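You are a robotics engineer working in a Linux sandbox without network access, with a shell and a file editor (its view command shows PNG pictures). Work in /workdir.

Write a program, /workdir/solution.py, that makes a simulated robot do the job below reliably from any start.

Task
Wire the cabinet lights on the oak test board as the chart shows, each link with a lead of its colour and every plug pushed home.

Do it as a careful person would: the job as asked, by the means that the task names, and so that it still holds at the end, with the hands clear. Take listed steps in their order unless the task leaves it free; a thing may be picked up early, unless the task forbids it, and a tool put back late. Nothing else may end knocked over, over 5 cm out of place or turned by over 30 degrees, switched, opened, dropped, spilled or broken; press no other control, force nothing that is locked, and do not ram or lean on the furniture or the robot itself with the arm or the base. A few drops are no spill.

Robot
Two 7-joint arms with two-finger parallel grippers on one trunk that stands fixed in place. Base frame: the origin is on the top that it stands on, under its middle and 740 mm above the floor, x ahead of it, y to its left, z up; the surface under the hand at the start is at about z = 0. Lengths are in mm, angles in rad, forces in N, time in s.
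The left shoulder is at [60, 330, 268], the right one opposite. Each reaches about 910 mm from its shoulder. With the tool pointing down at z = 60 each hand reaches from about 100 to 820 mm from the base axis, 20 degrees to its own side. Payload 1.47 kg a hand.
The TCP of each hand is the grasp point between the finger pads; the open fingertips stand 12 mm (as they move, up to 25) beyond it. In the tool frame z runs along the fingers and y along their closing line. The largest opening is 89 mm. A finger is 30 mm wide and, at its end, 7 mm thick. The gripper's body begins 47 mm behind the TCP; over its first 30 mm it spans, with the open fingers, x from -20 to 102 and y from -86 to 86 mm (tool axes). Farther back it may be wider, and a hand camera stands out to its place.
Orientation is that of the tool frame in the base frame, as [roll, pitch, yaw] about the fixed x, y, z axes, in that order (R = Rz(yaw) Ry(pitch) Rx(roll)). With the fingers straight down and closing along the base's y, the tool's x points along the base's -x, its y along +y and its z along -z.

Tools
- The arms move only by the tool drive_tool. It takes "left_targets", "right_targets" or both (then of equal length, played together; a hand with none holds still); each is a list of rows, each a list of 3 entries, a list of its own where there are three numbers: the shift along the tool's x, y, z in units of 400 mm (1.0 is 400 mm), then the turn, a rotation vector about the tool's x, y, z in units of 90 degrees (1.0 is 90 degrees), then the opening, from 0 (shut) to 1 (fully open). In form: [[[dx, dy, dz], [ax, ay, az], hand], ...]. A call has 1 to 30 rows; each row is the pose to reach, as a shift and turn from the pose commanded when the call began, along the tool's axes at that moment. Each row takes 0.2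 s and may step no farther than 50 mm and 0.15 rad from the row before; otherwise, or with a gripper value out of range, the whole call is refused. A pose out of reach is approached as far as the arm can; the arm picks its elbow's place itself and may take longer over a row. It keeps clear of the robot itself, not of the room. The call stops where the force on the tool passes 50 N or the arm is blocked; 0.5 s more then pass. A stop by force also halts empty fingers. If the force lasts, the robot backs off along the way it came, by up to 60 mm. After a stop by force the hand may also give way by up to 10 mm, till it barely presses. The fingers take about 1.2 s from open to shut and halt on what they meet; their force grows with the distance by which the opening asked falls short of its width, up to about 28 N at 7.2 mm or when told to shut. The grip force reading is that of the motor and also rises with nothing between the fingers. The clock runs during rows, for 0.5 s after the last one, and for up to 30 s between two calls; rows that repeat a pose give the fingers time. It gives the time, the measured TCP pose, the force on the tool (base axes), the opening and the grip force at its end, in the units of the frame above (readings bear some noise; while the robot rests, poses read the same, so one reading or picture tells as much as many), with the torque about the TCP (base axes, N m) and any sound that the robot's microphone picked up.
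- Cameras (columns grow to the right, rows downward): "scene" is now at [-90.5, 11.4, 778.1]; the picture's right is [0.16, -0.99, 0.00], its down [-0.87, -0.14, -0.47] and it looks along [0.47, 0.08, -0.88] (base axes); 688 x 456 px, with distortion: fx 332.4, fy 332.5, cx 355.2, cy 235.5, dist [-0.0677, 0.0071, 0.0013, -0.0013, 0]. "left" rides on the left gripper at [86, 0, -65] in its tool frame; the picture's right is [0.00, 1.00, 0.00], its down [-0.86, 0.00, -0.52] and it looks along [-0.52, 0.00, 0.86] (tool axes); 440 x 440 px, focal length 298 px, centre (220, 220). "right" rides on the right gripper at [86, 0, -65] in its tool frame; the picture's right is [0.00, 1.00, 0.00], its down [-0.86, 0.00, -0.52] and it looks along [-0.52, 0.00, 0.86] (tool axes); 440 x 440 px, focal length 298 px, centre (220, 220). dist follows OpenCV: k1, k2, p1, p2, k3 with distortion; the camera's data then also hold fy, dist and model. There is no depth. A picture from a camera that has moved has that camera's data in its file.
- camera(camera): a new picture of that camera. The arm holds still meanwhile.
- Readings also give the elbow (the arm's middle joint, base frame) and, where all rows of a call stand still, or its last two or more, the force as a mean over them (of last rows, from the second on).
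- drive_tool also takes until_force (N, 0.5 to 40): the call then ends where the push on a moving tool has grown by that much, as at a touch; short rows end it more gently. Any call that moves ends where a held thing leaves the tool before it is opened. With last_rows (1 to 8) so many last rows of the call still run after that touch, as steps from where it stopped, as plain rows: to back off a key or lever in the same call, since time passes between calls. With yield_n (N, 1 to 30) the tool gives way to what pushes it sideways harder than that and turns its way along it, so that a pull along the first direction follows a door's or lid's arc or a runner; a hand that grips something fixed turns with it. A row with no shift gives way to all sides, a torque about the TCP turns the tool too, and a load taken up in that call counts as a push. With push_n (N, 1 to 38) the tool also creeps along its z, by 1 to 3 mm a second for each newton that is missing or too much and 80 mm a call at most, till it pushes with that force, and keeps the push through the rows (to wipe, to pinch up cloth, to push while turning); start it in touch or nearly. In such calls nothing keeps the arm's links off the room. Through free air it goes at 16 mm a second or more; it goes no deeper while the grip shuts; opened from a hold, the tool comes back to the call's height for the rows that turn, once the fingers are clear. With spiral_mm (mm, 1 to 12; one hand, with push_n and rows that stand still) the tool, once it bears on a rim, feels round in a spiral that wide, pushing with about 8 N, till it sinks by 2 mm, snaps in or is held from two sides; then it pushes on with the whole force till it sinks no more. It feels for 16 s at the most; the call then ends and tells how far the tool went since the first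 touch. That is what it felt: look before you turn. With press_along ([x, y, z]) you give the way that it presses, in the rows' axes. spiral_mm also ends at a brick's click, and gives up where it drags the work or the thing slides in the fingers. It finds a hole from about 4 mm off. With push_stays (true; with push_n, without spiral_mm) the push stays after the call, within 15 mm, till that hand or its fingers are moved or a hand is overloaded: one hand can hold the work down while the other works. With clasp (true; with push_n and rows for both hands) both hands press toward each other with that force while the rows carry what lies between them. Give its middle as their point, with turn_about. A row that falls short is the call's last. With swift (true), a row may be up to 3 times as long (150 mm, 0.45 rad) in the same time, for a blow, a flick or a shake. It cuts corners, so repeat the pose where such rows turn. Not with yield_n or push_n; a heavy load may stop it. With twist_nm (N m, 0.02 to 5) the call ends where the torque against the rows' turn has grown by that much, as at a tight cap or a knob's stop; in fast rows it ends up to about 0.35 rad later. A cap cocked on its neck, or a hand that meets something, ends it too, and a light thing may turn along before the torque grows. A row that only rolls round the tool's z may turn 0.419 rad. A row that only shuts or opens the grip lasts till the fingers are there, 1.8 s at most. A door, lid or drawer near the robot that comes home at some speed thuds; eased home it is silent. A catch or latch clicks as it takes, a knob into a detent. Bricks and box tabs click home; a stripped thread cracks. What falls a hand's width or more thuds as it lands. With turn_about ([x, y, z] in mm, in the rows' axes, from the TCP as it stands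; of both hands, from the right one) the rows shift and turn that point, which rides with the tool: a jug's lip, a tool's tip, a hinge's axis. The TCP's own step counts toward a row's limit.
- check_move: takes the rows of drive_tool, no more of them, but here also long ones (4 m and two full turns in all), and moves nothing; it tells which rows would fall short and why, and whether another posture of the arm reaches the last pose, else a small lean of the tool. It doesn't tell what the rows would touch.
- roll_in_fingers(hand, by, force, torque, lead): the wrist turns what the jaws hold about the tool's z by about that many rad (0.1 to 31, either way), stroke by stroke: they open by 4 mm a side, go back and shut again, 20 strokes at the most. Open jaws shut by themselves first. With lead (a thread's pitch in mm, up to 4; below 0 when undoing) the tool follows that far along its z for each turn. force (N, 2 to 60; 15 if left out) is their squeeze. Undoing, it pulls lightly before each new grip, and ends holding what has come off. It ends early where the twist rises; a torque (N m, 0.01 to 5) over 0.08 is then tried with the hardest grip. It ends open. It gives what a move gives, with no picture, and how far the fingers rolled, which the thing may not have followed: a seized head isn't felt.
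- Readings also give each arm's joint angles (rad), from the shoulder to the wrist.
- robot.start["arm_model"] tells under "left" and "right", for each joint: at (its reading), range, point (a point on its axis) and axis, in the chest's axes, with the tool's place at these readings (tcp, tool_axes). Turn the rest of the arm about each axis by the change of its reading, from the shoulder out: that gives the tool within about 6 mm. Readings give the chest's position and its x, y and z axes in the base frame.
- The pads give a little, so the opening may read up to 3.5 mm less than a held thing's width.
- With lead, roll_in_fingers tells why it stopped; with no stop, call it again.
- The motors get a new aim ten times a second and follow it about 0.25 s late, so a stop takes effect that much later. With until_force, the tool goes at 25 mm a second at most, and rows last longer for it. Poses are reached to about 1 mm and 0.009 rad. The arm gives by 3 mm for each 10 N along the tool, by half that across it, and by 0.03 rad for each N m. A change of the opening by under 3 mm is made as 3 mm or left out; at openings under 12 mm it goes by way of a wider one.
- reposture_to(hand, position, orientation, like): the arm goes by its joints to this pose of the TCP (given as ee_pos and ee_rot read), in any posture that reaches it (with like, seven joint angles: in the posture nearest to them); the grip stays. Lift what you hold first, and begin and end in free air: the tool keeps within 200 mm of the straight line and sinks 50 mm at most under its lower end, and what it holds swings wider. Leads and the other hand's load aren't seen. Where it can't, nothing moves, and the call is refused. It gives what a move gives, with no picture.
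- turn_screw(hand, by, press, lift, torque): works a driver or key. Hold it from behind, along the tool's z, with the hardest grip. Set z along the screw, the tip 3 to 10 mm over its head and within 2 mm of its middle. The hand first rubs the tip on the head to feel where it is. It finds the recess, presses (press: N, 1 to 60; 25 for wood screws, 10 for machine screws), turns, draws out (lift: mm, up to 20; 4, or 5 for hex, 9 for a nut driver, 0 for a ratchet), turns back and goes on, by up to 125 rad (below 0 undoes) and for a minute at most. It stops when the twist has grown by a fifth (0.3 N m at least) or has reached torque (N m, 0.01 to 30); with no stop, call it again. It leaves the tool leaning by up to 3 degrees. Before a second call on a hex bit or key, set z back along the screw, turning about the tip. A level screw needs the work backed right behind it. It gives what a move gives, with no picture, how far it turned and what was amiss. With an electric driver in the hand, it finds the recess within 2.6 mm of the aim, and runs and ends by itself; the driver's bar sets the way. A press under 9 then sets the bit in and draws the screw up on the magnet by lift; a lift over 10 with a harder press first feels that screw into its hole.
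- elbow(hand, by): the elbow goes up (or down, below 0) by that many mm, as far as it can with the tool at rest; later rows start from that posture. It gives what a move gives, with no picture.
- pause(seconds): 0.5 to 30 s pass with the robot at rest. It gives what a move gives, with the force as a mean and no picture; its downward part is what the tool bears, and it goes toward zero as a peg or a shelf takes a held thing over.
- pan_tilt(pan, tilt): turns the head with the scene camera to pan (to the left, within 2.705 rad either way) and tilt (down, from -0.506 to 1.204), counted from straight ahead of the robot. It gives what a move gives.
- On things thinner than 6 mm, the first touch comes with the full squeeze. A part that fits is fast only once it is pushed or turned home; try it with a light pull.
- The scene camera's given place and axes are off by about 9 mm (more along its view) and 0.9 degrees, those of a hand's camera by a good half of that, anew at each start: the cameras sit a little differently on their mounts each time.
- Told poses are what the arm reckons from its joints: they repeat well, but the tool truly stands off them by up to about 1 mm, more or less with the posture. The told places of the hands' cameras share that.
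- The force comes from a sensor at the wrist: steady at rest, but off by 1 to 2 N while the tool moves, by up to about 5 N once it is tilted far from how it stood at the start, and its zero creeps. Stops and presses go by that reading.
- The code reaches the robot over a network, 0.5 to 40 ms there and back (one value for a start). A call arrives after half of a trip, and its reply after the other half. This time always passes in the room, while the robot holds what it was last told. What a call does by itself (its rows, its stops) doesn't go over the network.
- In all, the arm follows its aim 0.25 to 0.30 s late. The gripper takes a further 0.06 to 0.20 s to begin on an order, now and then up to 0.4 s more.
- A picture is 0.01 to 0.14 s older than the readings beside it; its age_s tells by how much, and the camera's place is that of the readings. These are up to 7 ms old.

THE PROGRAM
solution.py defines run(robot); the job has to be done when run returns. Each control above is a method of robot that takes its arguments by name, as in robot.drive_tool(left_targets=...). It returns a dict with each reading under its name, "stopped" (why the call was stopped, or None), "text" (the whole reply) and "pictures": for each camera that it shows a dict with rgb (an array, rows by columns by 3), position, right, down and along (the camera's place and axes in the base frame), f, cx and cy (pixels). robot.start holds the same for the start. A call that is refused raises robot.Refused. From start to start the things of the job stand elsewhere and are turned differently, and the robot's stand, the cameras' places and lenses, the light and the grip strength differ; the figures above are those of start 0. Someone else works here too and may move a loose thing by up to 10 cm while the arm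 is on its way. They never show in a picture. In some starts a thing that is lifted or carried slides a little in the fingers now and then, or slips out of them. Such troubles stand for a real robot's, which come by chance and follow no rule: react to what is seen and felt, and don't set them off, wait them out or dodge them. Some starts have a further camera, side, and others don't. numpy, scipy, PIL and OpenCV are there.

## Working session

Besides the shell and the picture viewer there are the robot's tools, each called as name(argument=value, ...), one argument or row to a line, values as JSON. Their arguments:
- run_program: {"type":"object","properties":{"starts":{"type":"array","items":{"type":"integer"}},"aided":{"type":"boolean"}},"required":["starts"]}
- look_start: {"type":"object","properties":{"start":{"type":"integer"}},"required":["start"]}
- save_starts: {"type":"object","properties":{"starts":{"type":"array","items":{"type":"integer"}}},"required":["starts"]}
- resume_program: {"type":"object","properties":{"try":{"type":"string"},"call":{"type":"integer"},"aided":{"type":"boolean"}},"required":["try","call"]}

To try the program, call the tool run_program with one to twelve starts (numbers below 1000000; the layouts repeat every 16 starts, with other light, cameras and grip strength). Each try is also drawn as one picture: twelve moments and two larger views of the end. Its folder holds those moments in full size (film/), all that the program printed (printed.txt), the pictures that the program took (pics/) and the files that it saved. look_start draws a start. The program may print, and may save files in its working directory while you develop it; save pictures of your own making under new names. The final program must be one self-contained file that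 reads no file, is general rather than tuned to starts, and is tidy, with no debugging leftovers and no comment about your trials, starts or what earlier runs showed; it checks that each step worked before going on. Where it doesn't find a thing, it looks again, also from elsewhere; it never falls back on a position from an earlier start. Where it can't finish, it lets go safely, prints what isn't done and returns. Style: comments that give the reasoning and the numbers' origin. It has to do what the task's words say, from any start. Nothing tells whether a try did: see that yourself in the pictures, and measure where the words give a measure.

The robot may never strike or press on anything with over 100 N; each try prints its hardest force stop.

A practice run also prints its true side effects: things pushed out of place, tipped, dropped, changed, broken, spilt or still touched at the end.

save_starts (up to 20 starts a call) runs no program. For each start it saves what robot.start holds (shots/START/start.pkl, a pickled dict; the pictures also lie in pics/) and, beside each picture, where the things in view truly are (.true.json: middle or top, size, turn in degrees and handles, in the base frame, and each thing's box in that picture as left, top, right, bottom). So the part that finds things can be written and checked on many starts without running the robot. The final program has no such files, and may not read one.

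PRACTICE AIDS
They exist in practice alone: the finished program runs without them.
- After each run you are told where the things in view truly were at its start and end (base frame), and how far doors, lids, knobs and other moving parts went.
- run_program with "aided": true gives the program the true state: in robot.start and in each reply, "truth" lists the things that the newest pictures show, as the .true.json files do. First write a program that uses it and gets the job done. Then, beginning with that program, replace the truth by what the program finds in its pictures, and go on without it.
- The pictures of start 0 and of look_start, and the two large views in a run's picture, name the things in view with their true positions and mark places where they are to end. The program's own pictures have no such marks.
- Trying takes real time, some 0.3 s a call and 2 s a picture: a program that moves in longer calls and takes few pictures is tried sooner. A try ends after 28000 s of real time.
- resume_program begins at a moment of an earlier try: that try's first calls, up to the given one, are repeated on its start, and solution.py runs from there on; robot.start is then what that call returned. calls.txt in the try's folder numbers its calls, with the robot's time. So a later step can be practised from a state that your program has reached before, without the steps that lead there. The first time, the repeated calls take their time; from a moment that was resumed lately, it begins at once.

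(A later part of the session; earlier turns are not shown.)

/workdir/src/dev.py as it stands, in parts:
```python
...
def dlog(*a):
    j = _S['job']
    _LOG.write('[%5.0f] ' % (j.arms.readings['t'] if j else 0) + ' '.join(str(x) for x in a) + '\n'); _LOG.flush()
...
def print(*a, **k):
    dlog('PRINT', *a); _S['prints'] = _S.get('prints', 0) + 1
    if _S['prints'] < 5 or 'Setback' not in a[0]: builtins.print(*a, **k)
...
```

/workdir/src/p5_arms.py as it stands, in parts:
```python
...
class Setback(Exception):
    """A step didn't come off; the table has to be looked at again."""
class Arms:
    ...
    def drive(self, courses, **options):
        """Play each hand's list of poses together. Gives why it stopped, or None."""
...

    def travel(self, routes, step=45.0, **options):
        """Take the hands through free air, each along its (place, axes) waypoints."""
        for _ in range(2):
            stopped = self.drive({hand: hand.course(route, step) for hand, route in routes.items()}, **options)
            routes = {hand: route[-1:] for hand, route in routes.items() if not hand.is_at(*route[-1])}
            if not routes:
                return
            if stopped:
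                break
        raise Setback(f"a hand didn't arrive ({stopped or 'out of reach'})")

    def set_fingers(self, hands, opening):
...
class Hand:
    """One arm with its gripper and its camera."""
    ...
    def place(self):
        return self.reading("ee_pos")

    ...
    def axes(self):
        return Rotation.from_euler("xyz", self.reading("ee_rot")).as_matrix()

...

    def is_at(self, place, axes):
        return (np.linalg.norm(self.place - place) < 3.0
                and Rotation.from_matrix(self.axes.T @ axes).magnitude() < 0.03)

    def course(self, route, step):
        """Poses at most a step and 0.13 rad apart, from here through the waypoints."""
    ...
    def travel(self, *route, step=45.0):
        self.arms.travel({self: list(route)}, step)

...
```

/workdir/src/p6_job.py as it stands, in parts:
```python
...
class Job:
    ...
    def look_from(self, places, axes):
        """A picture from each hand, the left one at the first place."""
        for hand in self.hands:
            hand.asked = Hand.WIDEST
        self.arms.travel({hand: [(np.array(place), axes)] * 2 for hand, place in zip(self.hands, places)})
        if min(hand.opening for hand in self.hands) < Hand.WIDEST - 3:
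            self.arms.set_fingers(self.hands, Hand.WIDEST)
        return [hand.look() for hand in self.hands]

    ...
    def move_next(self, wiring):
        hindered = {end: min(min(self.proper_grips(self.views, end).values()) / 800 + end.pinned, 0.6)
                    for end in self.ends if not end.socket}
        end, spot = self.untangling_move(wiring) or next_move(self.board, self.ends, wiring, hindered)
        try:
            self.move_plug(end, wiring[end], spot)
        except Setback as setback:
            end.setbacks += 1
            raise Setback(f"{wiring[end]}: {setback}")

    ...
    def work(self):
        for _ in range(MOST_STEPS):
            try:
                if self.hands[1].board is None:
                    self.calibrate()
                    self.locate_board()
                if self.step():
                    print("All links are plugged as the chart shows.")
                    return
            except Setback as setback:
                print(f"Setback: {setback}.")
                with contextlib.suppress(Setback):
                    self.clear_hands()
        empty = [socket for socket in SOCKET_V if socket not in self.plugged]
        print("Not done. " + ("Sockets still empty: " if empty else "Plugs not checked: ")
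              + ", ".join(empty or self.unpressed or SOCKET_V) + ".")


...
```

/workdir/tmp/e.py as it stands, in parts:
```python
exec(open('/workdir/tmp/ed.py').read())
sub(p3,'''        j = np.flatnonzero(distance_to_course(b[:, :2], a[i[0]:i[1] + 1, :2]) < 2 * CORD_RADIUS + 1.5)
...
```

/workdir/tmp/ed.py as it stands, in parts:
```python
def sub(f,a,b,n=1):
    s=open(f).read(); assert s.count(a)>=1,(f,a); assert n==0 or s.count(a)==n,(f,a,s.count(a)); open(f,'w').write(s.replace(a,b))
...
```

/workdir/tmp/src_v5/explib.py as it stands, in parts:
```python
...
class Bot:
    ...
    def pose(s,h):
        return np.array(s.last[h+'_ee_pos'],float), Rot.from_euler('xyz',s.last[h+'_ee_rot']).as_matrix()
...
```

```bash
cd /workdir && cat src/p4_plan.py
```

```text
# ---------------------------------------------------------------------------
# Which plug is which, and which goes in next
# ---------------------------------------------------------------------------

NO_CORD = 35.0        # a traced cord costs 4 to 15; beyond this none was seen at all


class End:
    """One end of a lead: where its plug was last seen, and its socket once it is in."""

    def __init__(self, plug):
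        self.colour, self.plug = plug.colour, plug
        self.other = self.socket = None
        self.cord = None          # its course, from this end on
        self.snapped = False      # it was heard to go home
        self.setbacks = self.pulls = 0
        self.parked = False
        self.pinned = False       # the fingers have found something lying over its plug

    def join(self, other, cord):
        self.other, self.cord, other.other, other.cord = other, cord, self, cord[::-1]

    def leg(self):
        """Its course from the pin's tip to where the lead's bend begins."""
        return np.vstack([self.plug.point(np.arange(28.0, -SLEEVE_END, -Trace.STEP)),
                          self.cord[:len(self.cord) * 2 // 5]])


def pairings(items):
    """All ways to split some items into pairs."""
    if not items:
        yield []
    for k in range(1, len(items)):
        for rest in pairings([*items[1:k], *items[k + 1:]]):
            yield [(items[0], items[k])] + rest


def cords_between(views, plugs, heights):
    """For each two plugs, the cost and the course of a cord between them."""
    traces = [Trace(views, plug, z) for plug, z in zip(plugs, heights)]
    cords = {}
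    for a, b in itertools.combinations(range(len(plugs)), 2):
        cost, course = traces[a].join(traces[b])
        cost = min(cost, NO_CORD)
        cords[a, b], cords[b, a] = (cost, course), (cost, course[::-1])
    return cords


def unlike_abreast(a, b):
    """How far two plugs are from lying side by side, pointing the same way."""
    along, across = heading(a.yaw + wrap(b.yaw - a.yaw) / 2) @ (b.xy - a.xy)
    return 3 * np.log1p(np.array([along / 3, (abs(across) - 60) / 3, wrap(b.yaw - a.yaw) / 0.04]) ** 2).sum()


def pair_up(views, plugs, count):
    """Join so many of the plugs of one colour into leads, and give their ends.

    Where two cords meet at a shallow angle, a picture can't tell whether they
    cross or only touch. It then counts that a lead laid out folded in two has
    its plugs abreast, as far apart as its bend is wide: some 60 mm.
    """
    cords = cords_between(views, plugs, [BODY_RADIUS] * len(plugs))

    def cost(a, b):
        return cords[a, b][0] + unlike_abreast(plugs[a], plugs[b]) - 60 * (plugs[a].score + plugs[b].score)

    pairs = min((pairs for chosen in itertools.combinations(range(len(plugs)), count)
                 for pairs in pairings(chosen)), key=lambda pairs: sum(cost(*pair) for pair in pairs))
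    ends = []
    for a, b in pairs:
        ends += End(plugs[a]), End(plugs[b])
        ends[-2].join(ends[-1], cords[a, b][1])
    return ends


def follow(views, ends, found):
    """Tell which of the plugs found is which loose end, all of one colour.

    A plug that lies as it lay is the same plug. Of those that have moved, the
    nearer is the likelier, and the cords have their say. An end that suits
    none of them is taken to be hidden where it was.
    """
    loose = [end for end in ends if end.socket is None]
    plugged = [end for end in ends if end.socket]
    cords = cords_between(views, found + [end.plug for end in plugged],
                          [BODY_RADIUS] * len(found) + [SOCKET_Z] * len(plugged))
    hidden = range(-max(1, len(loose) - len(found)), 0)

    def unlikely(end, plug):
        moved = np.linalg.norm(plug.xy - end.plug.xy) + 20 * abs(wrap(plug.yaw - end.plug.yaw))
        return 6 * np.log1p((moved / 8) ** 2) - 60 * plug.score

    single = {(end, k): unlikely(end, plug) for end in loose for k, plug in enumerate(found)}
    fixed = {end: len(found) + k for k, end in enumerate(plugged)}

    def cost(index):
        return (sum(single.get((end, index[end]), -3.0) for end in loose)
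                + sum(cords.get((index[end], index[end.other]), [NO_CORD])[0] for end in ends) / 2)

    index = min(({**fixed, **dict(zip(loose, choice))}
                 for choice in itertools.permutations([*range(len(found)), *hidden], len(loose))), key=cost)
    for end in loose:
        end.plug = found[index[end]] if index[end] >= 0 else Plug(end.colour, end.plug.xy, end.plug.yaw)
    for end in ends:
        end.cord = cords.get((index[end], index[end.other]), [NO_CORD, end.cord])[1]


def retrace(views, ends):
    """How the cords join some plugged ends of one colour, if plainly otherwise than was thought.

    Gives (end, end, course) for each lead then, else nothing.
    """
    cords = cords_between(views, [end.plug for end in ends], [SOCKET_Z] * len(ends))
    thought = sum(cords[k, ends.index(end.other)][0] for k, end in enumerate(ends)) / 2
    cost, pairs = min((sum(cords[pair][0] for pair in pairs), pairs) for pairs in pairings(range(len(ends))))
    return [(ends[a], ends[b], cords[a, b][1]) for a, b in pairs if cost < thought - NO_CORD / 2]


def leads_of(ends):
    """One end of each lead."""
    return [end for end in ends if ends.index(end) < ends.index(end.other)]


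def best_wiring(board, ends):
    """A socket for each end as the chart asks: the one it is in, else the nearest sideways.

    A long way drags a cord through the other leads. Counting the squares keeps
    the leads, and the two legs of each, in their order from left to right.
    """
    def cost(plan):
        return (sum(end.socket not in (None, socket) for end, socket in plan),
                sum((board.uv(end.plug.xy)[1] - SOCKET_V[socket]) ** 2 for end, socket in plan))

    wiring = {}
    for colour in COLOURS:
        mine = [end for lead in leads_of(ends) if lead.colour == colour for end in (lead, lead.other)]
        wiring.update(min((list(zip(mine, sum(turned, ())))
                           for links in itertools.permutations((a, b) for a, c, b in CHART if c == colour)
                           for turned in itertools.product(*((link, link[::-1]) for link in links))), key=cost))
    return wiring


def harm(board, ends, end, wiring):
    """How badly plugging an end in now would bury, sweep or pen each other loose plug, 0 to 1.

    Its cord will run straight out of the socket, and from there to its bend. A
    plug is penned if its own cord passes under that and it has to go back over.
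    """
    leg = np.vstack([end.plug.xy, end.cord[:len(end.cord) * 2 // 5]])
    lay = np.vstack([board.point(np.array([0.0, -85.0]), SOCKET_V[wiring[end]]), leg[-1]])
    swept = np.vstack([lay, leg[::-1]]).astype(np.float32)
    harms = {}
    for other in ends:
        if other is not end and other.socket is None:
            xy = other.plug.point(GRIP_AT)
            buried = np.clip((40 - distance_to_course(xy, lay)) / 20, 0, 1)
            passed = cv2.pointPolygonTest(swept, tuple(xy.tolist()), True) > 2 * BODY_RADIUS
            sides = side_of(np.array([xy, board.socket(wiring[other])]), lay)[0]
            penned = sides.prod() < 0 and distance_to_course(other.leg(), lay).min() < Trace.STEP
            harms[other] = max(buried, 0.7 * passed, 0.5 * penned)
    return harms


def folded(board, end, socket):
    """Where a loose end lies out of the way: beside its plugged partner, as the cord's bend wants it.

    45 mm to the side leaves room for the fingers between any two sockets.
    """
    v = SOCKET_V[end.other.socket]
    return Plug(end.colour, board.point(-48.0, v + 45.0 * np.sign(SOCKET_V[socket] - v)), board.yaw)


def next_move(board, ends, wiring, hindered):
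    """The end to take next, and a place to park it if it isn't to go in yet.

    The move that harms the other loose plugs least comes first: waiting only
    lessens the harm of the rest. Some links cross, so two ends can each be in
    the other's way; the one whose partner is in already then steps aside.
    """
    harms = {end: harm(board, ends, end, wiring) for end in ends if end.socket is None}

    def trouble(end):
        return hindered[end] + 0.3 * end.setbacks

    def way(end):
        return abs(board.uv(end.plug.xy)[1] - SOCKET_V[wiring[end]])

    moves = [(sum(harms[end].values()) + trouble(end) + way(end) / 1000, end, None) for end in harms]
    for end in harms:
        spot = end.other.socket and not end.parked and folded(board, end, wiring[end])
        if spot and np.linalg.norm(spot.xy - end.plug.xy) > 20:
            in_way = [other for other in harms if harms[other].get(end, 0) > 0.3]
            moves += [(sum(harms[other].values()) - harms[other][end] + way(other) / 1000 + trouble(end) + 0.3,
                       end, spot) for other in in_way]
    return min(moves, key=lambda move: move[0])[1:]


def lies_over(ends, end):
    """The plugged end whose cord passes nearest to a loose plug, if within the fingers' room."""
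    distance = {other: distance_to_course(end.plug.point(GRIP_AT), other.cord[:len(other.cord) // 2])
                for other in ends if other.socket}
    return min((other for other in distance if distance[other] < ELBOW_ROOM), key=distance.get, default=None)


# ---------------------------------------------------------------------------
# Untangling
# ---------------------------------------------------------------------------

ELBOW_ROOM = 28.0     # between two legs: a finger at its opening takes 18.5 mm, the next plug 6.5


def gap(a, b, side=0):
    """How far leg a lies to the left of leg b, along the plug that lies farther back.

    Given a side (1 for left, -1 for right): how far it keeps to that side at least.
    """
    (right, on_b), (left, on_a) = side_of(a[4:13], b), side_of(b[4:13], a)
    gaps = -right if on_b.mean() >= on_a.mean() else left
    return (side * gaps).min() if side else gaps.mean()


def touching(a, b):
    return distance_to_course(np.vstack([a.leg(), a.cord, a.other.leg()]), b.cord).min() < 2 * CORD_RADIUS + 2


def unweave(a, b, found, wiring):
    """For two leads with these crossings, an end and the ends that it is to be lifted over.

    Leads that lie now over, now under each other are hooked; drawn apart, they
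    would twist their loose plugs together. So the crossing nearest the plugs is
    undone, by its upper leg, till one lead lies wholly on top. That one is then
    lifted to its own side of the other. Gives None when nothing is left to do.
    """
    if not found:
        return None
    if len({on_top for _, _, on_top in found}) > 1:
        firsts = {a: min(found), a.other: max(found),
                  b: min(found, key=lambda c: c[1]), b.other: max(found, key=lambda c: c[1])}
        pairs = [(p, q) for p in (a, a.other) for q in (b, b.other) if firsts[p] is firsts[q]]
        if not pairs:
            return None
        p, q = min(pairs, key=lambda pair: abs(gap(pair[0].leg(), pair[1].leg())))
        return (p, [q]) if firsts[p][2] else (q, [p])
    upper, lower = ((a, a.other), (b, b.other)) if found[0][2] else ((b, b.other), (a, a.other))
    side = np.sign(sum(SOCKET_V[wiring[p]] - SOCKET_V[wiring[q]] for p, q in zip(upper, lower)))
    for end in sorted(upper, key=lambda end: -side * gap(end.leg(), end.other.leg())):
        astray = [other for other in lower if side * gap(end.leg(), other.leg()) < 0]
        if astray:
            return end, astray
    return None


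def swing(board, ends, end, sides, room=ELBOW_ROOM):
    """Where to lay an end so that its leg is on given sides of some legs, and stays so to the rest.

    sides holds (leg, 1 for its left or -1). The leg swings about the lead's
    bend. If a neighbour leaves no room, that one is to give way first; so this
    gives the end to move, and its spot.
    """
    own = end.leg()
    others = [other for other in ends if other is not end and other.socket is None
              and not any(np.array_equal(other.leg(), leg) for leg, _ in sides)]
    kept = [(other.leg(), np.sign(gap(own, other.leg()))) for other in others]
    length, yaw = np.linalg.norm(end.plug.xy - own[-1]), np.arctan2(*(end.plug.xy - own[-1])[::-1])
    options = []
    for turn, stretch in itertools.product(np.arange(-0.9, 0.91, 0.03), (0.0, -20.0, 20.0)):
        spot = Plug(end.colour, own[-1] + (length + stretch) * heading(yaw + turn)[0], yaw + turn)
        if not board.covers(spot.xy, 36.0):
            leg = spot.point(np.arange(28.0, -length - stretch, -Trace.STEP))
            asked, lacking = (np.array([max(wanted - gap(leg, *other), 0) for other in group])
                              for group, wanted in ((sides, room), (kept, ELBOW_ROOM)))
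            cost = 10 * asked @ asked + lacking @ lacking + 20 * abs(turn) + abs(stretch) / 2
            options.append((cost + 300 * cramped(spot.xy), spot, leg, lacking))
    _, spot, leg, lacking = min(options, key=lambda option: option[0])
    if lacking.max() > 4.0 and room == ELBOW_ROOM:
        k = lacking.argmax()
        rest = [other for other in ends if other is not end]
        return swing(board, rest, others[k], [(leg, -kept[k][1])], ELBOW_ROOM + 8)
    return end, spot


# ---------------------------------------------------------------------------
# Room for the fingers
# ---------------------------------------------------------------------------

FINGER_HALF = 16.0                # half a finger's width
FINGER_REACH = 25.0               # the tips stand so far beyond the TCP when nearly shut
# A finger's thickness at some heights over its tip, from its outline in a picture.
FINGER_HEIGHTS, FINGER_THICKNESS = (0, 18, 20, 40, 47, 58), (7, 7, 11, 11, 16, 25)
# Gripped so far behind its middle, a plug goes home with the fingers 6 mm off the module.
GRIP_AT = -8.0
BODY_OPENING, CORD_OPENING = 23.0, 16.0
WRIST_TURN = 2.1                  # the last joint's 3.05, less the arm's own yaw of up to 0.9
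SHOULDERS = np.array([[60.0, 330.0], [60.0, -330.0]])
HANGING = 60.0                    # so much of a plugged cord is too high for a fingertip to pass over


def cramped(xy, room=240.0):
    """By how much a place is too near a shoulder: the folded arm would swing its elbow out sideways."""
    return max(room - np.linalg.norm(SHOULDERS - xy[:2], axis=1).min(), 0.0)


class Grip:
    """A place for the fingers on a lead: the TCP, the yaw and the opening to come with."""

    def __init__(self, xy, yaw, opening, along):
        self.xy, self.yaw, self.opening = np.asarray(xy, float), wrap(yaw), opening
        self.along = along            # how far ahead of the plug's middle
        # The wrist can't turn all the way round, so it may take the lead the other way about.
        self.backwards = abs(self.yaw) > WRIST_TURN
        self.hand_yaw = wrap(self.yaw + np.pi * self.backwards)

    def points(self, along, across):
        ahead, left = heading(self.yaw)
        return self.xy + np.multiply.outer(along, ahead) + np.multiply.outer(across, left)

    def count_within(self, points, half):
        """How many points lie along the fingers, up to half a width off the middle."""
        along, across = heading(self.yaw) @ (points - self.xy).T
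        return int(((np.abs(along) < FINGER_HALF + CORD_RADIUS) & (np.abs(across) < half)).sum())


def body_grip(plug, along=GRIP_AT, askew=0.0):
    """Fingers that come askew open wider, and turn the plug their way as they shut."""
    return Grip(plug.point(along), plug.yaw + askew, BODY_OPENING + 2 * BODY_HALF * abs(np.sin(askew)), along)


def cord_grips(plug, cord):
    """Grips on the sleeve and on the cord up to its middle."""
    course = np.vstack([plug.point(np.arange(-4.0, -SLEEVE_END, -Trace.STEP)), cord[:len(cord) // 2]])
    grips = []
    for k in range(7, len(course) - 3):
        dx, dy = course[k - 3] - course[k + 3]
        grips.append(Grip(course[k - 3:k + 4].mean(0), np.arctan2(dy, dx), CORD_OPENING, -4.0 - k * Trace.STEP))
    return grips


def blocked(board, ends, grip):
    """Whether the fingers would meet the board, a module, or a plug that is in or its hanging cord."""
    def outline(z):
        half = grip.opening / 2 + np.interp(z, FINGER_HEIGHTS, FINGER_THICKNESS)
        along, across = np.meshgrid(np.linspace(-FINGER_HALF, FINGER_HALF, 7), np.linspace(-half, half, 13))
        return grip.points(along.ravel(), across.ravel())

    if board.covers(outline(BOARD_TOP), 2.0).any() or board.covers(outline(MODULE_TOP), 2.0 - BOARD_LIP).any():
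        return True
    u, v = board.uv(outline(SOCKET_Z + BODY_RADIUS))
    for end in ends:
        if end.socket:
            if ((u > -BODY_HALF - SLEEVE_END) & (np.abs(v - SOCKET_V[end.socket]) < BODY_RADIUS + 2.5)).any():
                return True
            # A cord that only grazes a finger's back is brushed aside.
            if grip.count_within(end.cord[:int(HANGING / Trace.STEP)], grip.opening / 2 + FINGER_THICKNESS[0]):
                return True
    return False


def clutter(views, board, ends, end, grip, margin=1.0):
    """Roughly how many mm² of other leads lie where the fingers come down, or between them."""
    half = grip.opening / 2 + FINGER_THICKNESS[0] + margin
    along, across = np.meshgrid(np.arange(-FINGER_HALF - margin, FINGER_HALF + margin, 1.5),
                                np.arange(-half, half, 1.5))
    xy = grip.points(along.ravel(), across.ravel())
    xy = xy[~board.covers(xy, 8.0)]                       # the board's shadow is no cord
    own = np.minimum(distance_to_course(xy, end.plug.point(np.array([-BODY_HALF, 22.0]))) - BODY_RADIUS,
                     distance_to_course(xy, end.cord[:len(end.cord) // 2]) - CORD_RADIUS) < 4.0
    tints = tints_at(views, at_height(xy[~own], CORD_RADIUS))
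    seen = 1.5 ** 2 * (np.max([tints[colour] for colour in COLOURS], 0) > 0.55).sum()
    # The traces also tell of cords that run along the lead itself.
    others = [o for o in ends if o is not end]
    cords = np.vstack([o.cord[:len(o.cord) // 2] for o in others])
    plugs = np.vstack([o.plug.point(np.arange(-SLEEVE_END, BODY_HALF + 10, Trace.STEP)) for o in others])
    traced = Trace.STEP * (2 * CORD_RADIUS * grip.count_within(cords, half + CORD_RADIUS)
                           + 2 * BODY_RADIUS * grip.count_within(plugs, half + BODY_RADIUS - 2))
    return max(seen, traced)


def lies_by_plug(ends, end, grip):
    """Whether a finger would come down on the body of another loose plug."""
    return any(grip.count_within(o.plug.point(np.arange(-BODY_HALF, BODY_HALF + 1, 4)),
                                 grip.opening / 2 + FINGER_THICKNESS[0] + BODY_RADIUS - 1)
               for o in ends if o is not end and o.socket is None)
```

```bash
cd /workdir && cat src/p3_leads.py; ls runs | tail -15
```

```text
# ---------------------------------------------------------------------------
# Finding plugs and cords
# ---------------------------------------------------------------------------

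def paint(view, board):
    """Give a view its tints: how much of each lead's colour every pixel holds.

    Each pixel is set against the bare wood around it, which takes out the
    light and the camera's cast. Against wood, red plastic keeps its red but
    loses 0.65 of its green, and yellow has 0.6 less blue than green. Black
    keeps a fifth of the light, or in its gleams at least loses the wood's
    warmth; shadows keep more than half of both.
    """
    height, width = view.free.shape
    f, cx, cy = view.lens
    rows, columns = np.mgrid[:height, :width] + 0.5
    rays = np.stack([(columns - cx) / f, (rows - cy) / f, np.ones_like(rows)], -1) @ view.axes.T
    rays[..., 2] = np.minimum(rays[..., 2], -0.05)
    on_table = (view.free > 0) & ~board.covers(view.at_level(view.place + rays, 0.0), 3.0)
    if on_table.sum() < 500:
        on_table = view.free > 0
    wood = np.where(on_table[..., None], view.rgb, np.median(view.rgb[on_table], 0))
    wood = cv2.resize(wood, None, fx=0.25, fy=0.25, interpolation=cv2.INTER_AREA).astype(np.uint8)
    window = int(80.0 * f / view.place[2] / 4) | 1       # 80 mm: six plugs wide
    wood = cv2.resize(cv2.medianBlur(wood, window), (width, height)).astype(np.float32)
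    rgb = cv2.GaussianBlur(view.rgb, (0, 0), 0.6)
    r, g, b = np.moveaxis(rgb / (wood + 1), 2, 0)
    warmth = (rgb[..., 0] - rgb[..., 2]) / np.maximum(wood[..., 0] - wood[..., 2], 25)
    red, yellow = (r - g - 0.05) / 0.55, (g - b - 0.05) / 0.45
    light, coloured = np.maximum(r, g), 2 * np.maximum(red, 0) + 2 * np.maximum(yellow, 0)
    black = np.maximum((0.6 - light) / 0.34, np.minimum((0.47 - warmth) / 0.26, (0.9 - r) / 0.2))
    # Blur pales a thin black cord, but it still takes half the light off its sides; stains take a quarter.
    thin = (0.75 - light / cv2.morphologyEx(np.clip(light, 0.01, 1), cv2.MORPH_CLOSE, np.ones((9, 9)))) / 0.35

    def tints(gain, dark):
        return {name: np.clip(tint, 0, 1) * view.free
                for name, tint in zip(COLOURS, (gain * yellow, gain * red, np.minimum(dark, 1) - coloured))}

    view.plug_tints, view.tints = tints(1.0, black), tints(1.4, np.maximum(black, thin))
    view.board = board
    return view


def patch(along, across):
    """Points in a plug's own frame, mirrored about its axis."""
    return np.array([(s, side * t) for s in along for t in across for side in (1, -1)], float)


# Where a plug seen from above shows its colour and where it doesn't, with weights.
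PLUG_PATTERN = (
    (patch(np.arange(-12, 13, 3), (1.5, 4.0, 5.5)), 1.0),     # body
    (patch(np.arange(-31, -15, 3), (0.7,)), 0.35),            # sleeve and cord
    (patch(np.arange(-12, 13, 3), (8.5, 10.5)), -0.5),        # beside the body
    (patch(np.arange(-28, -17, 3), (5.5, 7.0)), -0.2),        # beside the sleeve
    (patch((16.5, 18.5, 21), (4.0, 6.0)), -0.3),              # beside the pin
    (patch(np.arange(23, 39, 3), (0.7,)), -0.35),             # the pin's tip and beyond
)
PATTERN_POINTS = np.vstack([points for points, _ in PLUG_PATTERN])
PATTERN_WEIGHTS = np.concatenate([np.full(len(p), w / len(p)) for p, w in PLUG_PATTERN])
PATTERN_BODY = len(PLUG_PATTERN[0][0])


class Plug:
    """A plug lying on the table: its colour, middle and the yaw of its pin."""

    def __init__(self, colour, xy, yaw, score=0.0):
        self.colour, self.xy, self.yaw, self.score = colour, np.asarray(xy, float), wrap(yaw), score

    def point(self, along, across=0.0):
        ahead, left = heading(self.yaw)
        return self.xy + np.multiply.outer(along, ahead) + np.multiply.outer(across, left)


def plug_scores(view, colour, poses):
    """How well a plug at each (x, y, yaw) suits the picture: 1.35 at best."""
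    c, s = np.cos(poses[:, 2:]), np.sin(poses[:, 2:])
    along, across = PATTERN_POINTS.T
    xy = np.stack([poses[:, :1] + c * along - s * across, poses[:, 1:2] + s * along + c * across], -1)
    tint = sample(view.plug_tints[colour], view.project(at_height(xy, BODY_RADIUS))) * ~view.board.covers(xy, 5.0)
    # A gap in the body tells more against a plug than a cord beside it does.
    gap = 1 - tint[:, :PATTERN_BODY].mean(1)
    return tint @ PATTERN_WEIGHTS - gap


def fit_plug(view, colour, xy, yaws):
    """The plug that suits the picture best within some 8 mm of a place."""
    steps = np.arange(-6.0, 6.1, 3)
    poses = np.array(list(itertools.product(xy[0] + steps, xy[1] + steps, yaws)))
    for shift, turn in ((1.5, 0.08), (0.7, 0.04), (0.3, 0.015), (0, 0)):
        scores = plug_scores(view, colour, poses)
        best = poses[scores.argmax()]
        poses = best + np.array(list(itertools.product((-2, -1, 0, 1, 2), repeat=3))) * [shift, shift, turn]
    return Plug(colour, best[:2], best[2], scores.max())


def right_way_round(view, plug):
    """A crowded plug looks much the same from both ends, but only one has a cord behind it."""
    turned = fit_plug(view, plug.colour, plug.xy, plug.yaw + np.pi + np.linspace(-0.3, 0.3, 3))
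    return max((plug, turned), key=lambda p: p.score - Trace([view], p, BODY_RADIUS, 60.0).steps[-1][:, 3].min() / 12)


def find_plugs(view, board, colour, plugged):
    """All loose plugs of a colour that a picture shows whole, given the sockets that are filled."""
    x, y = np.meshgrid(np.arange(60.0, 640, 1.5), np.arange(-640.0, 640, 1.5), indexing="ij")
    grid = np.stack([x, y], -1)
    tint = sample(view.plug_tints[colour], view.project(at_height(grid, BODY_RADIUS)))
    # Only a plug's body fills a disc 10 mm wide; a cord fills half of it.
    disc = cv2.getStructuringElement(cv2.MORPH_ELLIPSE, (7, 7)).astype(np.float32)
    filled = cv2.GaussianBlur(cv2.filter2D(tint, -1, disc / disc.sum()), (0, 0), 2.5)
    peaks = (filled > 0.55) & (filled == maximum_filter(filled, 7)) & ~board.covers(grid, 4.0)
    yaws = np.arange(-np.pi, np.pi, np.pi / 12)
    plugs = [fit_plug(view, colour, xy, yaws) for xy in grid[peaks]]
    # Two plugs that touch make a single peak.
    beside = [plug.point(0.0, side * 2.3 * BODY_RADIUS) for plug in plugs for side in (1, -1)]
    plugs += [fit_plug(view, colour, xy, yaws) for xy in beside
              if filled.flat[np.abs(grid - xy).sum(-1).argmin()] > 0.55 and not board.covers(xy, 4.0)]
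    plugs = [right_way_round(view, plug) if 0.3 < plug.score < 1.0 else plug for plug in plugs]
    outline = np.array([-30.0, -14, -14, 14, 14, 26]), np.array([0.0, 9, -9, 9, -9, 0])

    def in_socket(plug):
        """Seen from over the board, a plug that is in seems to lie on the table before it."""
        u, v = board.uv(view.at_level(at_height(plug.xy, BODY_RADIUS), SOCKET_Z))
        return u > -2 * BODY_HALF and any(SOCKET_COLOUR[name] == colour and abs(v - SOCKET_V[name]) < 9
                                          for name in plugged)

    return [plug for plug in plugs if plug.score > 0.3 and not in_socket(plug)
            and sample(view.free, view.project(at_height(plug.point(*outline), BODY_RADIUS))).min() > 0.9]


def outline_shift(view, plug, cord, near, shifts):
    """Of some shifts, the one that lays a lead's outline on its edges in a close picture.

    Only the stretch within 22 mm of a place counts. Edges in hue are used,
    because a lead's shadow is as dark as black plastic but as warm as wood.
    Gives no shift where no edges are seen, as behind a module.
    """
    r, g, b = np.moveaxis(cv2.GaussianBlur(view.rgb, (0, 0), 0.7), 2, 0) + 8
    shade = np.log({"yellow": b / g, "red": g / r, "black": np.maximum(r - b, 0) + 0.15 * r + 5}[plug.colour])
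    along = np.arange(BODY_HALF - 2, -SLEEVE_END, -2)
    spine = np.vstack([plug.point(along), gaussian_filter1d(cord, 1.0, axis=0, mode="nearest")[2:]])
    radius, height = np.full((2, len(spine)), CORD_RADIUS)
    radius[:len(along)] = np.where(along > -BODY_HALF, BODY_RADIUS, 3.0)
    height[:len(along)] = BODY_RADIUS
    left = np.gradient(spine, axis=0)[:, ::-1] * [1, -1]
    left /= np.maximum(np.linalg.norm(left, axis=1, keepdims=True), 0.1)
    # Both sides, then the body's front and its back, where slanting views add a millimetre.
    ends = np.repeat([BODY_HALF + 1, -BODY_HALF - 1], 6)
    edge = np.vstack([at_height(spine + side * radius[:, None] * left, height) for side in (1, -1)]
                     + [at_height(plug.point(ends, np.tile([-5.5, -4.7, -4, 4, 4.7, 5.5], 2)), BODY_RADIUS)])
    outward = at_height(np.vstack([left, -left, np.outer(np.sign(ends), heading(plug.yaw)[0])]), 0.0)
    chosen = np.linalg.norm(edge[:, :2] - near, axis=1) < 22.0
    inside, outside = (view.project(edge[chosen] + way * outward[chosen] + at_height(shifts, 0.0)[:, None])
                       for way in (-0.9, 0.9))
    contrast = (np.clip(sample(shade, outside) - sample(shade, inside), -1, 1)
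                * (sample(view.free, inside) > 0.99) * (sample(view.free, outside) > 0.99)).mean(1)
    best = np.argmax(contrast - 0.001 * (shifts ** 2).sum(1))
    return shifts[best] * (contrast[best] > 0.3)      # a lead in plain view has 0.5 to 1


def distinct(plugs):
    """The best of each group of sightings that overlap, best first."""
    kept = []
    for plug in sorted(plugs, key=lambda p: -p.score):
        spine = plug.point(np.array([-10.0, 0, 10]))
        if all(np.linalg.norm(spine[:, None] - other.point(np.array([-10.0, 0, 10])), axis=2).min() > 8
               for other in kept):
            kept.append(plug)
    return kept


def tints_at(views, points):
    """Every colour's tint at some points, each from the nearest view that shows it.

    The last entry is 1 where no view does.
    """
    found = np.zeros((len(COLOURS),) + points.shape[:-1])
    nearest = np.full(points.shape[:-1], np.inf)
    for view in views:
        uv = view.project(points)
        distance = np.linalg.norm(points - view.place, axis=-1)
        better = (sample(view.free, uv) > 0.99) & (distance < nearest)
        nearest[better] = distance[better]
        found[:, better] = [sample(view.tints[colour], uv[better]) for colour in COLOURS]
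    return dict(zip(COLOURS + ("unseen",), [*found, np.isinf(nearest) * 1.0]))


def socket_filled(views, board, name):
    """Whether a plug's body stands out of a socket; None if that isn't in view.

    Any view may show a solid patch of 18 by 10 mm there. From high up, a
    camera's last 0.02 rad of error are 8 mm.
    """
    u, v = np.meshgrid(np.arange(-32.0, 4, 2), np.arange(-12.0, 12.1, 2))
    tints = [tints_at([view], at_height(board.point(u, SOCKET_V[name] + v), SOCKET_Z)) for view in views]
    solid = [uniform_filter(tint[SOCKET_COLOUR[name]], (5, 9), mode="constant").max()
             for tint in tints if tint["unseen"].mean() < 0.1]
    return bool(max(solid) > 0.8) if solid else None


class Trace:
    """The likeliest ways that a cord takes from a plug, to beyond its middle.

    A beam search: every step costs for the colour it lacks and for its bend,
    so that a way keeps straight on where cords cross.
    """
    STEP, BEAM = 4.0, 250
    TURNS = np.array([-0.45, -0.3, -0.18, -0.08, 0, 0.08, 0.18, 0.3, 0.45])

    def __init__(self, views, plug, z, length=CORD_LENGTH / 2 + 40):
        ways = np.array([[*plug.point(-SLEEVE_END, t), plug.yaw + np.pi + a, 0.0, 0]
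                         for t in (-3, -1.5, 0, 1.5, 3) for a in (-0.1, 0, 0.1)])
        self.steps = [ways]                  # rows of x, y, heading, cost, parent
        for step in range(1, int(length / self.STEP)):
            parent = np.repeat(np.arange(len(ways)), len(self.TURNS))
            turn = np.tile(self.TURNS, len(ways))
            way = ways[parent, 2] + turn
            xy = ways[parent, :2] + self.STEP * heading(way)[0].T
            tints = tints_at(views, at_height(xy, sag(z, step * self.STEP)))
            hidden = np.max([t for name, t in tints.items() if name != plug.colour], 0)
            seen = np.maximum(np.minimum(tints[plug.colour] * 1.9, 1), 0.7 * hidden)
            seen *= ~views[0].board.covers(xy, 3.0)
            cost = ways[parent, 3] + 1 - seen + 6 * turn ** 2
            order = np.argsort(cost + 6 * (1 - seen))     # ways that are on a cord now stay in the running
            cells = np.round(np.c_[xy / 2.0, wrap(way) / 0.2]) @ [1e6, 1e3, 1]
            keep = order[np.sort(np.unique(cells[order], return_index=True)[1])[:self.BEAM]]
            ways = np.c_[xy, way, cost, parent][keep]
            self.steps.append(ways)

    def path(self, step, index):
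        points = []
        for ways in self.steps[step::-1]:
            points.append(ways[index, :2])
            index = int(ways[index, 4])
        return np.array(points[::-1])

    def join(self, other):
        """The cost and the course of the best cord from this plug to another."""
        half = int(CORD_LENGTH / 2 / self.STEP)
        mine, best = self.steps[half], (np.inf,)
        for step in range(half - 8, len(other.steps)):
            theirs = other.steps[step]
            gap = np.linalg.norm(mine[:, None, :2] - theirs[:, :2], axis=2)
            kink = wrap(mine[:, None, 2] - theirs[:, 2] - np.pi)
            cost = (mine[:, None, 3] + theirs[:, 3] + gap / 2 + 6 * kink ** 2
                    + ((step - half) * self.STEP / 15) ** 2)
            best = min(best, (cost.min(), step, *np.unravel_index(cost.argmin(), cost.shape)))
        cost, step, i, j = best
        return cost, np.vstack([self.path(half, i), other.path(step, j)[::-1]])


def sag(z, run):
    """A cord's height so far behind a plug at height z: it is down within 90 mm."""
    return CORD_RADIUS + (z - CORD_RADIUS) * (1 + np.cos(np.pi * np.minimum(run / 90.0, 1))) / 2


def cord_profile(views, end):
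    """A lead from one plug's front to the other's, as (x, y, z) every 4 mm.

    The cord's height is where near views from several sides agree on it, kept
    smooth along the cord by dynamic programming. It is good to about 1 mm.
    """
    course = gaussian_filter1d(end.cord, 1.5, axis=0, mode="nearest")
    run = np.gradient(course, axis=0)
    normal = run[:, ::-1] * [1, -1] / np.maximum(np.linalg.norm(run, axis=1, keepdims=True), 0.1)
    offsets, heights = np.arange(-6.0, 6.1, 0.5), np.arange(-3.0, 16.1, 0.5)
    places = course[:, None] + offsets[:, None] * normal[:, None]
    points = at_height(np.repeat(places[:, :, None], len(heights), 2), heights)
    votes = np.zeros(points.shape[:-1])
    for view in views:
        uv = view.project(points)
        ridge = cv2.GaussianBlur(view.plug_tints[end.colour], (0, 0), 0.6 * CORD_RADIUS * view.lens[0] / view.place[2])
        votes += sample(ridge, uv) * (sample(view.free, uv).min((1, 2), keepdims=True) > 0.99) / len(views)
    best, trail = votes[0], []
    for vote in votes[1:]:
        aside = best - 0.06 * np.subtract.outer(offsets, offsets)[:, :, None] ** 2
        upward = aside.max(1)[:, None] - 0.09 * np.subtract.outer(heights, heights) ** 2
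        trail.append((aside.argmax(1), upward.argmax(2)))
        best = upward.max(2) + vote
    i, j = np.unravel_index(best.argmax(), best.shape)
    cord = [points[-1, i, j]]
    for k in range(len(trail) - 1, -1, -1):
        j = trail[k][1][i, j]
        i = trail[k][0][i, j]
        cord.append(points[k, i, j])
    first, last = (at_height(e.plug.point(np.arange(BODY_HALF, -SLEEVE_END, -Trace.STEP)), BODY_RADIUS)
                   for e in (end, end.other))
    return np.vstack([first, cord[::-1], last[::-1]])


def side_of(points, course):
    """Each point's distance from a course, positive on its left, and the nearest place on it."""
    offset = np.asarray(points)[..., None, :] - course
    nearest = np.linalg.norm(offset, axis=-1).argmin(-1)
    run, offset = np.gradient(course, axis=0)[nearest], points - course[nearest]
    left = run[..., 0] * offset[..., 1] - run[..., 1] * offset[..., 0]
    return np.sign(left) * distance_to_course(points, course), nearest


def crossings(a, b):
    """Where two leads' profiles cross: the index on each, and whether a is on top.

    Where they touch, pictures show one cord, so the heights are compared just
    before and after. If a leaves on the side that it came from, but the two
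    have changed places in height, they are twisted round each other.
    """
    side = side_of(a[:, :2], b[:, :2])[0]
    touching = np.flatnonzero(np.abs(side) < 2 * CORD_RADIUS + 1.5)
    found = []
    for zone in np.split(touching, np.flatnonzero(np.diff(touching) > 2) + 1):
        if len(zone) == 0 or zone[0] == 0 or zone[-1] == len(a) - 1:
            continue
        i = zone[0] - 1, zone[-1] + 1
        distance = distance_to_course(b[:, :2], a[i[0]:i[1] + 1, :2])
        j = np.flatnonzero(distance <= max(distance.min(), 2 * CORD_RADIUS + 1.5))
        j = max(j[0] - 1, 0), min(j[-1] + 1, len(b) - 1)
        a_z, b_z = ([lead[max(k[0] - 3, 0):k[0] + 2, 2].mean(), lead[k[1] - 1:k[1] + 4, 2].mean()]
                    for lead, k in ((a, i), (b, j)))
        if (a[i[1]] - a[i[0]]) @ (b[j[1]] - b[j[0]]) < 0:
            j, b_z = j[::-1], b_z[::-1]
        higher = np.subtract(a_z, b_z)
        if side[i[0]] * side[i[1]] < 0:
            found.append((np.mean(i), np.mean(j), higher.sum() > 0))
        elif higher.min() < -1.0 and higher.max() > 1.0:
            found += zip(i, j, higher > 0)
    return found
026_start122
026_start123
026_start127
027_start100
027_start103
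027_start104
027_start105
027_start108
027_start109
027_start110
027_start111
027_start119
027_start123
027_start97
027_start99
```

```bash
cd /workdir && for d in runs/027_*; do echo "== $d"; grep -E "BOARD|CAL|REPOSTURE|PRINT|Trace|view [0-7] " $d/dev.txt | cut -c1-170; done | head -120
```

```text
== runs/027_start100
[    0] REPOSTURE left [1.1, -0.3, -0.7, 2.2, 0.0, 1.6, -2.7] None
[   12] CAL left 0.94 [-0.784, -1.69, -0.057, 0.006, 0.001, 0.006, -0.158]
[   12] CAL right 0.96 [7.379, -1.008, -7.567, 0.008, -0.008, 0.003, 0.031]
[   14]   view 0 left [1.1, -0.3, -0.7, 2.0, -0.1, 1.7, -2.7]
[   14]   view 1 right [0.7, -0.2, -0.4, 2.0, -0.0, 1.7, -2.8]
[   17]   view 2 left [0.6, -0.5, -1.0, 2.9, -0.9, 0.4, -2.6]
[   17]   view 3 right [0.9, 0.1, -0.1, 2.4, -0.5, 0.5, -1.9]
[   18]   view 4 left [0.9, -0.3, -0.6, 2.8, -0.8, 0.4, -2.1]
[   18]   view 5 right [0.7, -0.2, -0.2, 2.7, -0.6, 0.4, -2.1]
[   20]   view 6 left [1.1, 0.0, -0.4, 2.5, -0.5, 0.4, -2.0]
[   20]   view 7 right [0.5, -0.4, -0.6, 2.9, -0.7, 0.3, -2.6]
[   20] BOARD True [437.4, 34.9] [([438.7, 36.0], -0.03), ([436.8, 35.8], 0.02)]
[   22] REPOSTURE left [0.5, -1.0, -0.0, 2.5, -0.1, 1.5, 0.4] None
[   26] REPOSTURE right [0.3, -0.9, 0.2, 2.5, 0.1, 1.4, 0.5] None
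== runs/027_start103
[    0] REPOSTURE left [1.1, -0.3, -0.7, 2.2, 0.0, 1.6, -2.7] None
[    7] REPOSTURE right [1.1, -0.3, -0.7, 2.2, 0.0, 1.6, -2.7] None
[   14] CAL left 0.91 [-0.54, 2.587, 6.851, 0.007, 0.001, 0.006, -0.024]
[   14] CAL right 0.94 [-8.838, 1.447, 4.89, 0.002, 0.008, 0.001, 0.022]
[   16]   view 0 left [1.1, -0.3, -0.7, 2.0, -0.1, 1.7, -2.7]
[   16]   view 1 right [1.1, -0.3, -0.7, 2.0, -0.1, 1.7, -2.7]
[   19]   view 2 left [0.9, -0.4, -1.3, 2.7, -0.8, 0.4, -2.8]
[   19]   view 3 right [1.3, 0.3, -0.5, 2.2, -0.1, 0.5, -2.2]
[   20]   view 4 left [1.0, -0.2, -1.0, 2.7, -0.7, 0.3, -2.4]
[   20]   view 5 right [1.2, 0.1, -0.6, 2.5, -0.3, 0.4, -2.2]
[   23]   view 6 left [1.3, 0.0, -0.7, 2.5, -0.4, 0.4, -2.2]
[   23]   view 7 right [1.0, -0.2, -0.9, 2.7, -0.7, 0.3, -2.5]
[   23] BOARD True [489.6, 85.5] [([489.5, 85.5], 0.05), ([487.6, 85.4], 0.05)]
[   25] REPOSTURE left [0.3, -0.9, -0.1, 2.5, -0.1, 1.4, 0.2] None
[   30] REPOSTURE right [0.3, -0.7, 0.2, 2.3, 0.0, 1.3, 0.5] None
== runs/027_start104
[    6] CAL left 0.94 [3.67, -6.602, -3.585, 0.01, 0.004, -0.008, 0.171]
[    6] CAL right 0.98 [-0.77, -1.012, 0.522, 0.005, -0.008, 0.004, -0.102]
[    8]   view 0 left [0.6, -0.2, -0.3, 2.0, 0.0, 1.7, -2.8]
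[    8]   view 1 right [0.5, -0.2, -0.2, 2.0, 0.0, 1.7, -2.9]
[   10]   view 2 left [0.3, -0.4, -0.6, 3.0, -0.6, 0.3, -2.8]
[   10]   view 3 right [0.6, 0.1, 0.2, 2.4, -0.5, 0.5, -1.9]
[   12]   view 4 left [0.5, -0.3, -0.2, 2.9, -0.5, 0.3, -2.3]
[   12]   view 5 right [0.5, -0.2, 0.0, 2.7, -0.4, 0.3, -2.2]
[   14]   view 6 left [0.7, 0.0, 0.1, 2.5, -0.5, 0.4, -1.9]
[   14]   view 7 right [0.3, -0.4, -0.4, 2.9, -0.4, 0.3, -2.8]
[   14] BOARD True [436.9, 34.4] [([436.5, 36.3], 0.06), ([436.3, 35.4], -0.17)]
[   15] REPOSTURE left [0.5, -1.0, -0.0, 2.5, -0.1, 1.5, 0.5] None
[   20] REPOSTURE right [0.3, -0.9, 0.2, 2.5, 0.1, 1.4, 0.5] None
== runs/027_start105
[    0] REPOSTURE right [1.1, -0.3, -0.7, 2.2, 0.0, 1.6, -2.7] None
[    8] CAL left 0.95 [-0.175, 1.432, 7.574, 0.003, -0.002, 0.014, -0.067]
[    8] CAL right 0.9 [3.317, 0.857, 3.695, 0.006, 0.003, 0.003, 0.127]
[   10]   view 0 left [0.6, -0.2, -0.3, 2.0, 0.0, 1.7, -2.8]
[   10]   view 1 right [1.1, -0.3, -0.7, 2.0, -0.1, 1.7, -2.7]
[   12]   view 2 left [0.5, -0.2, -0.4, 2.8, -0.4, 0.3, -2.7]
[   12]   view 3 right [1.1, 0.0, -0.6, 2.5, -0.4, 0.4, -2.2]
[   14]   view 4 left [0.6, 0.0, -0.1, 2.5, -0.5, 0.4, -2.2]
[   14]   view 5 right [1.0, -0.2, -0.8, 2.7, -0.6, 0.3, -2.4]
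[   16]   view 6 left [0.8, 0.3, 0.1, 2.1, -0.4, 0.5, -2.0]
[   16]   view 7 right [0.9, -0.3, -1.2, 2.7, -0.7, 0.3, -2.9]
[   16] BOARD True [489.4, -62.6] [([487.4, -64.1], -0.02), ([486.9, -64.5], -0.11)]
[   17] REPOSTURE left [0.3, -0.7, 0.2, 2.3, 0.1, 1.3, 0.5] None
[   23] REPOSTURE right [0.2, -0.9, -0.1, 2.5, -0.1, 1.4, 0.2] None
== runs/027_start108
[    6] CAL left 0.91 [-0.964, -0.41, 10.377, 0.013, -0.001, -0.01, -0.04]
[    6] CAL right 0.94 [-4.812, 4.57, 5.82, 0.002, -0.001, -0.001, -0.146]
[    8]   view 0 left [0.9, -0.3, -0.6, 2.0, -0.1, 1.7, -2.7]
[    8]   view 1 right [1.5, -0.5, -1.0, 2.0, -0.2, 1.7, -2.5]
[   10]   view 2 left [0.6, -0.4, -0.6, 2.9, -0.7, 0.3, -2.4]
[   10]   view 3 right [1.5, -0.1, -0.9, 2.6, -0.7, 0.4, -2.0]
[   12]   view 4 left [0.9, -0.1, -0.3, 2.7, -0.6, 0.4, -2.1]
[   12]   view 5 right [1.1, -0.4, -1.0, 2.8, -1.0, 0.5, -2.1]
[   14]   view 6 left [1.0, 0.2, -0.1, 2.3, -0.4, 0.5, -1.9]
[   14]   view 7 right [0.8, -0.7, -1.3, 2.8, -1.2, 0.6, -2.6]
[   14] BOARD True [442.0, -61.9] [([438.9, -63.9], 0.18), ([437.2, -64.3], -0.09)]
[   15] REPOSTURE left [0.4, -0.8, 0.3, 2.4, 0.1, 1.4, 0.6] None
[   19] REPOSTURE right [0.2, -1.1, 0.0, 2.5, -0.0, 1.5, 0.2] None
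== runs/027_start109
[    0] REPOSTURE right [1.1, -0.3, -0.7, 2.2, 0.0, 1.6, -2.7] None
[    8] CAL left 0.93 [-5.892, 1.03, 7.375, 0.003, -0.0, 0.004, 0.075]
[    8] CAL right 0.91 [0.833, -6.999, 5.881, 0.012, -0.005, -0.008, -0.241]
[   10]   view 0 left [1.6, -0.6, -1.1, 2.0, -0.3, 1.8, -2.4]
[   10]   view 1 right [1.1, -0.3, -0.7, 2.0, -0.1, 1.7, -2.7]
[   12]   view 2 left [1.1, -1.0, -1.5, 2.6, -1.4, 0.9, -2.5]
[   12]   view 3 right [1.3, 0.3, -0.5, 2.2, -0.1, 0.5, -2.2]
[   14]   view 4 left [1.5, -0.9, -1.4, 2.6, -1.4, 0.9, -2.0]
[   14]   view 5 right [1.3, 0.1, -0.7, 2.5, -0.4, 0.4, -2.2]
[   16]   view 6 left [2.2, -0.7, -1.6, 2.4, -1.3, 0.9, -1.6]
[   16]   view 7 right [1.0, -0.2, -0.9, 2.7, -0.7, 0.3, -2.4]
[   16] BOARD True [487.9, 85.1] [([488.7, 86.0], 0.03), ([487.9, 85.3], -0.02)]
[   18] REPOSTURE left [0.2, -0.9, -0.1, 2.5, -0.1, 1.4, 0.2] None
[   22] REPOSTURE right [0.3, -0.7, 0.2, 2.3, 0.0, 1.3, 0.5] None
== runs/027_start110
[    6] CAL left 0.97 [7.345, -4.263, 1.187, -0.005, 0.004, -0.006, 0.137]
[    6] CAL right 0.96 [-1.096, -0.637, -3.387, 0.005, -0.006, 0.004, -0.144]
[    8]   view 0 left [0.6, -0.2, -0.3, 2.0, 0.0, 1.7, -2.8]
[    8]   view 1 right [1.5, -0.5, -1.0, 2.0, -0.2, 1.7, -2.5]
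[   11]   view 2 left [0.4, -0.2, -0.3, 2.8, -0.4, 0.2, -2.7]
[   11]   view 3 right [1.6, 0.1, -1.0, 2.5, -0.3, 0.3, -2.3]
[   13]   view 4 left [0.6, 0.0, -0.1, 2.5, -0.4, 0.4, -2.2]
[   13]   view 5 right [1.3, -0.3, -1.2, 2.7, -0.8, 0.4, -2.3]
[   15]   view 6 left [0.8, 0.3, 0.1, 2.1, -0.5, 0.5, -1.9]
[   15]   view 7 right [1.0, -0.5, -1.4, 2.7, -1.0, 0.5, -2.7]
[   15] BOARD True [491.5, -62.2] [([489.7, -63.7], 0.04), ([488.0, -64.3], -0.02)]
[   17] REPOSTURE left [0.3, -0.7, 0.2, 2.3, 0.1, 1.3, 0.5] None
[   22] REPOSTURE right [0.2, -0.9, -0.1, 2.5, -0.1, 1.4, 0.2] None
== runs/027_start111
[    6] CAL left 0.98 [3.03, -0.086, -3.418, 0.003, 0.008, -0.003, 0.001]
[    6] CAL right 0.87 [0.558, 2.037, 0.883, -0.002, -0.005, -0.005, -0.031]
[    8]   view 0 left [0.6, -0.2, -0.3, 2.0, 0.0, 1.7, -2.8]
[    8]   view 1 right [1.0, -0.3, -0.6, 2.0, -0.1, 1.7, -2.7]
[   11]   view 2 left [0.5, -0.2, -0.7, 2.8, -0.3, 0.3, -3.1]
[   11]   view 3 right [1.2, 0.2, -0.5, 2.3, -0.3, 0.4, -2.2]
[   13]   view 4 left [0.6, -0.1, -0.3, 2.7, -0.4, 0.3, -2.5]
[   13]   view 5 right [1.1, -0.0, -0.6, 2.6, -0.5, 0.3, -2.3]
[   15]   view 6 left [0.7, 0.1, -0.1, 2.4, -0.5, 0.4, -2.1]
[   15]   view 7 right [0.8, -0.2, -0.9, 2.8, -0.6, 0.3, -2.6]
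[   15] BOARD True [490.3, 40.4] [([488.0, 35.6], 0.1), ([487.4, 35.7], -0.14)]
[   16] REPOSTURE left [0.3, -0.8, 0.0, 2.5, -0.0, 1.3, 0.3] None
[   21] REPOSTURE right [0.3, -0.8, 0.1, 2.4, 0.0, 1.3, 0.4] None
== runs/027_start119
[    6] CAL left 0.93 [0.436, 3.244, 2.784, 0.017, -0.001, 0.006, -0.04]
[    6] CAL right 0.9 [-3.897, -4.302, 4.599, 0.003, 0.001, -0.006, -0.163]
```

```bash
cd /workdir && cp -r src tmp/src_v6 && cat tmp/ed.py && python3 - <<'EOF'
exec(open('tmp/ed.py').read())
sub(p5, '''    def travel(self, routes, step=45.0, **options):
        """Take the hands through free air, each along its (place, axes) waypoints."""
        for _ in range(2):
            stopped = self.drive({hand: hand.course(route, step) for hand, route in routes.items()}, **options)
            routes = {hand: route[-1:] for hand, route in routes.items() if not hand.is_at(*route[-1])}
            if not routes:
                return
            if stopped:
                break
        raise Setback(f"a hand didn't arrive ({stopped or 'out of reach'})")
''', '''    def travel(self, routes, step=45.0, leeway=1.0, **options):
        """Take the hands through free air, each along its (place, axes) waypoints."""
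        for _ in range(2):
            stopped = self.drive({hand: hand.course(route, step) for hand, route in routes.items()}, **options)
            routes = {hand: route[-1:] for hand, route in routes.items() if not hand.is_at(*route[-1])}
            if stopped or not routes:
                break
        if not all(hand.is_at(*route[-1], 1.0 if stopped else leeway) for hand, route in routes.items()):
            raise Setback(f"a hand didn't arrive ({stopped or 'out of reach'})")
''')
sub(p5, '''    def is_at(self, place, axes):
        return (np.linalg.norm(self.place - place) < 3.0
                and Rotation.from_matrix(self.axes.T @ axes).magnitude() < 0.03)
''', '''    def is_at(self, place, axes, leeway=1.0):
        """Whether it is within three times the arm's own accuracy of a pose, times a leeway."""
        return (np.linalg.norm(self.place - place) < 3.0 * leeway
                and Rotation.from_matrix(self.axes.T @ axes).magnitude() < 0.03 * leeway)
''')
sub(p6, '''        """A picture from each hand, the left one at the first place."""
        for hand in self.hands:
            hand.asked = Hand.WIDEST
        self.arms.travel({hand: [(np.array(place), axes)] * 2 for hand, place in zip(self.hands, places)})
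''', '''        """A picture from each hand, the left one at the first place. It may fall short: pictures tell their pose."""
        for hand in self.hands:
            hand.asked = Hand.WIDEST
        self.arms.travel({hand: [(np.array(place), axes)] * 2 for hand, place in zip(self.hands, places)}, leeway=15.0)
''')
sub(p6, '''                if self.hands[1].board is None:
''', '''                if not all(hand.board for hand in self.hands):
''')
sub(p6, '''            except Setback as setback:
                print(f"Setback: {setback}.")
''', '''            except (Setback, ValueError, IndexError) as setback:      # the latter two: pictures that made no sense
                print(f"Setback: {setback}.")
''')
EOF
cat >> src/dev.py <<'EOF'
_step = Job.step
def _step2(j):
    try: return _step(j)
    except Setback: raise
    except Exception: dlog(traceback.format_exc()); builtins.print('NUMERIC', traceback.format_exc()[-400:]); raise
Job.step = _step2
EOF
./build.sh dev
```

```text
def sub(f,a,b,n=1):
    s=open(f).read(); assert s.count(a)>=1,(f,a); assert n==0 or s.count(a)==n,(f,a,s.count(a)); open(f,'w').write(s.replace(a,b))
p1,p2,p3,p4,p5,p6,dev=['/workdir/src/'+x for x in('p1_base.py','p2_board.py','p3_leads.py','p4_plan.py','p5_arms.py','p6_job.py','dev.py')]
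1869 solution.py
```

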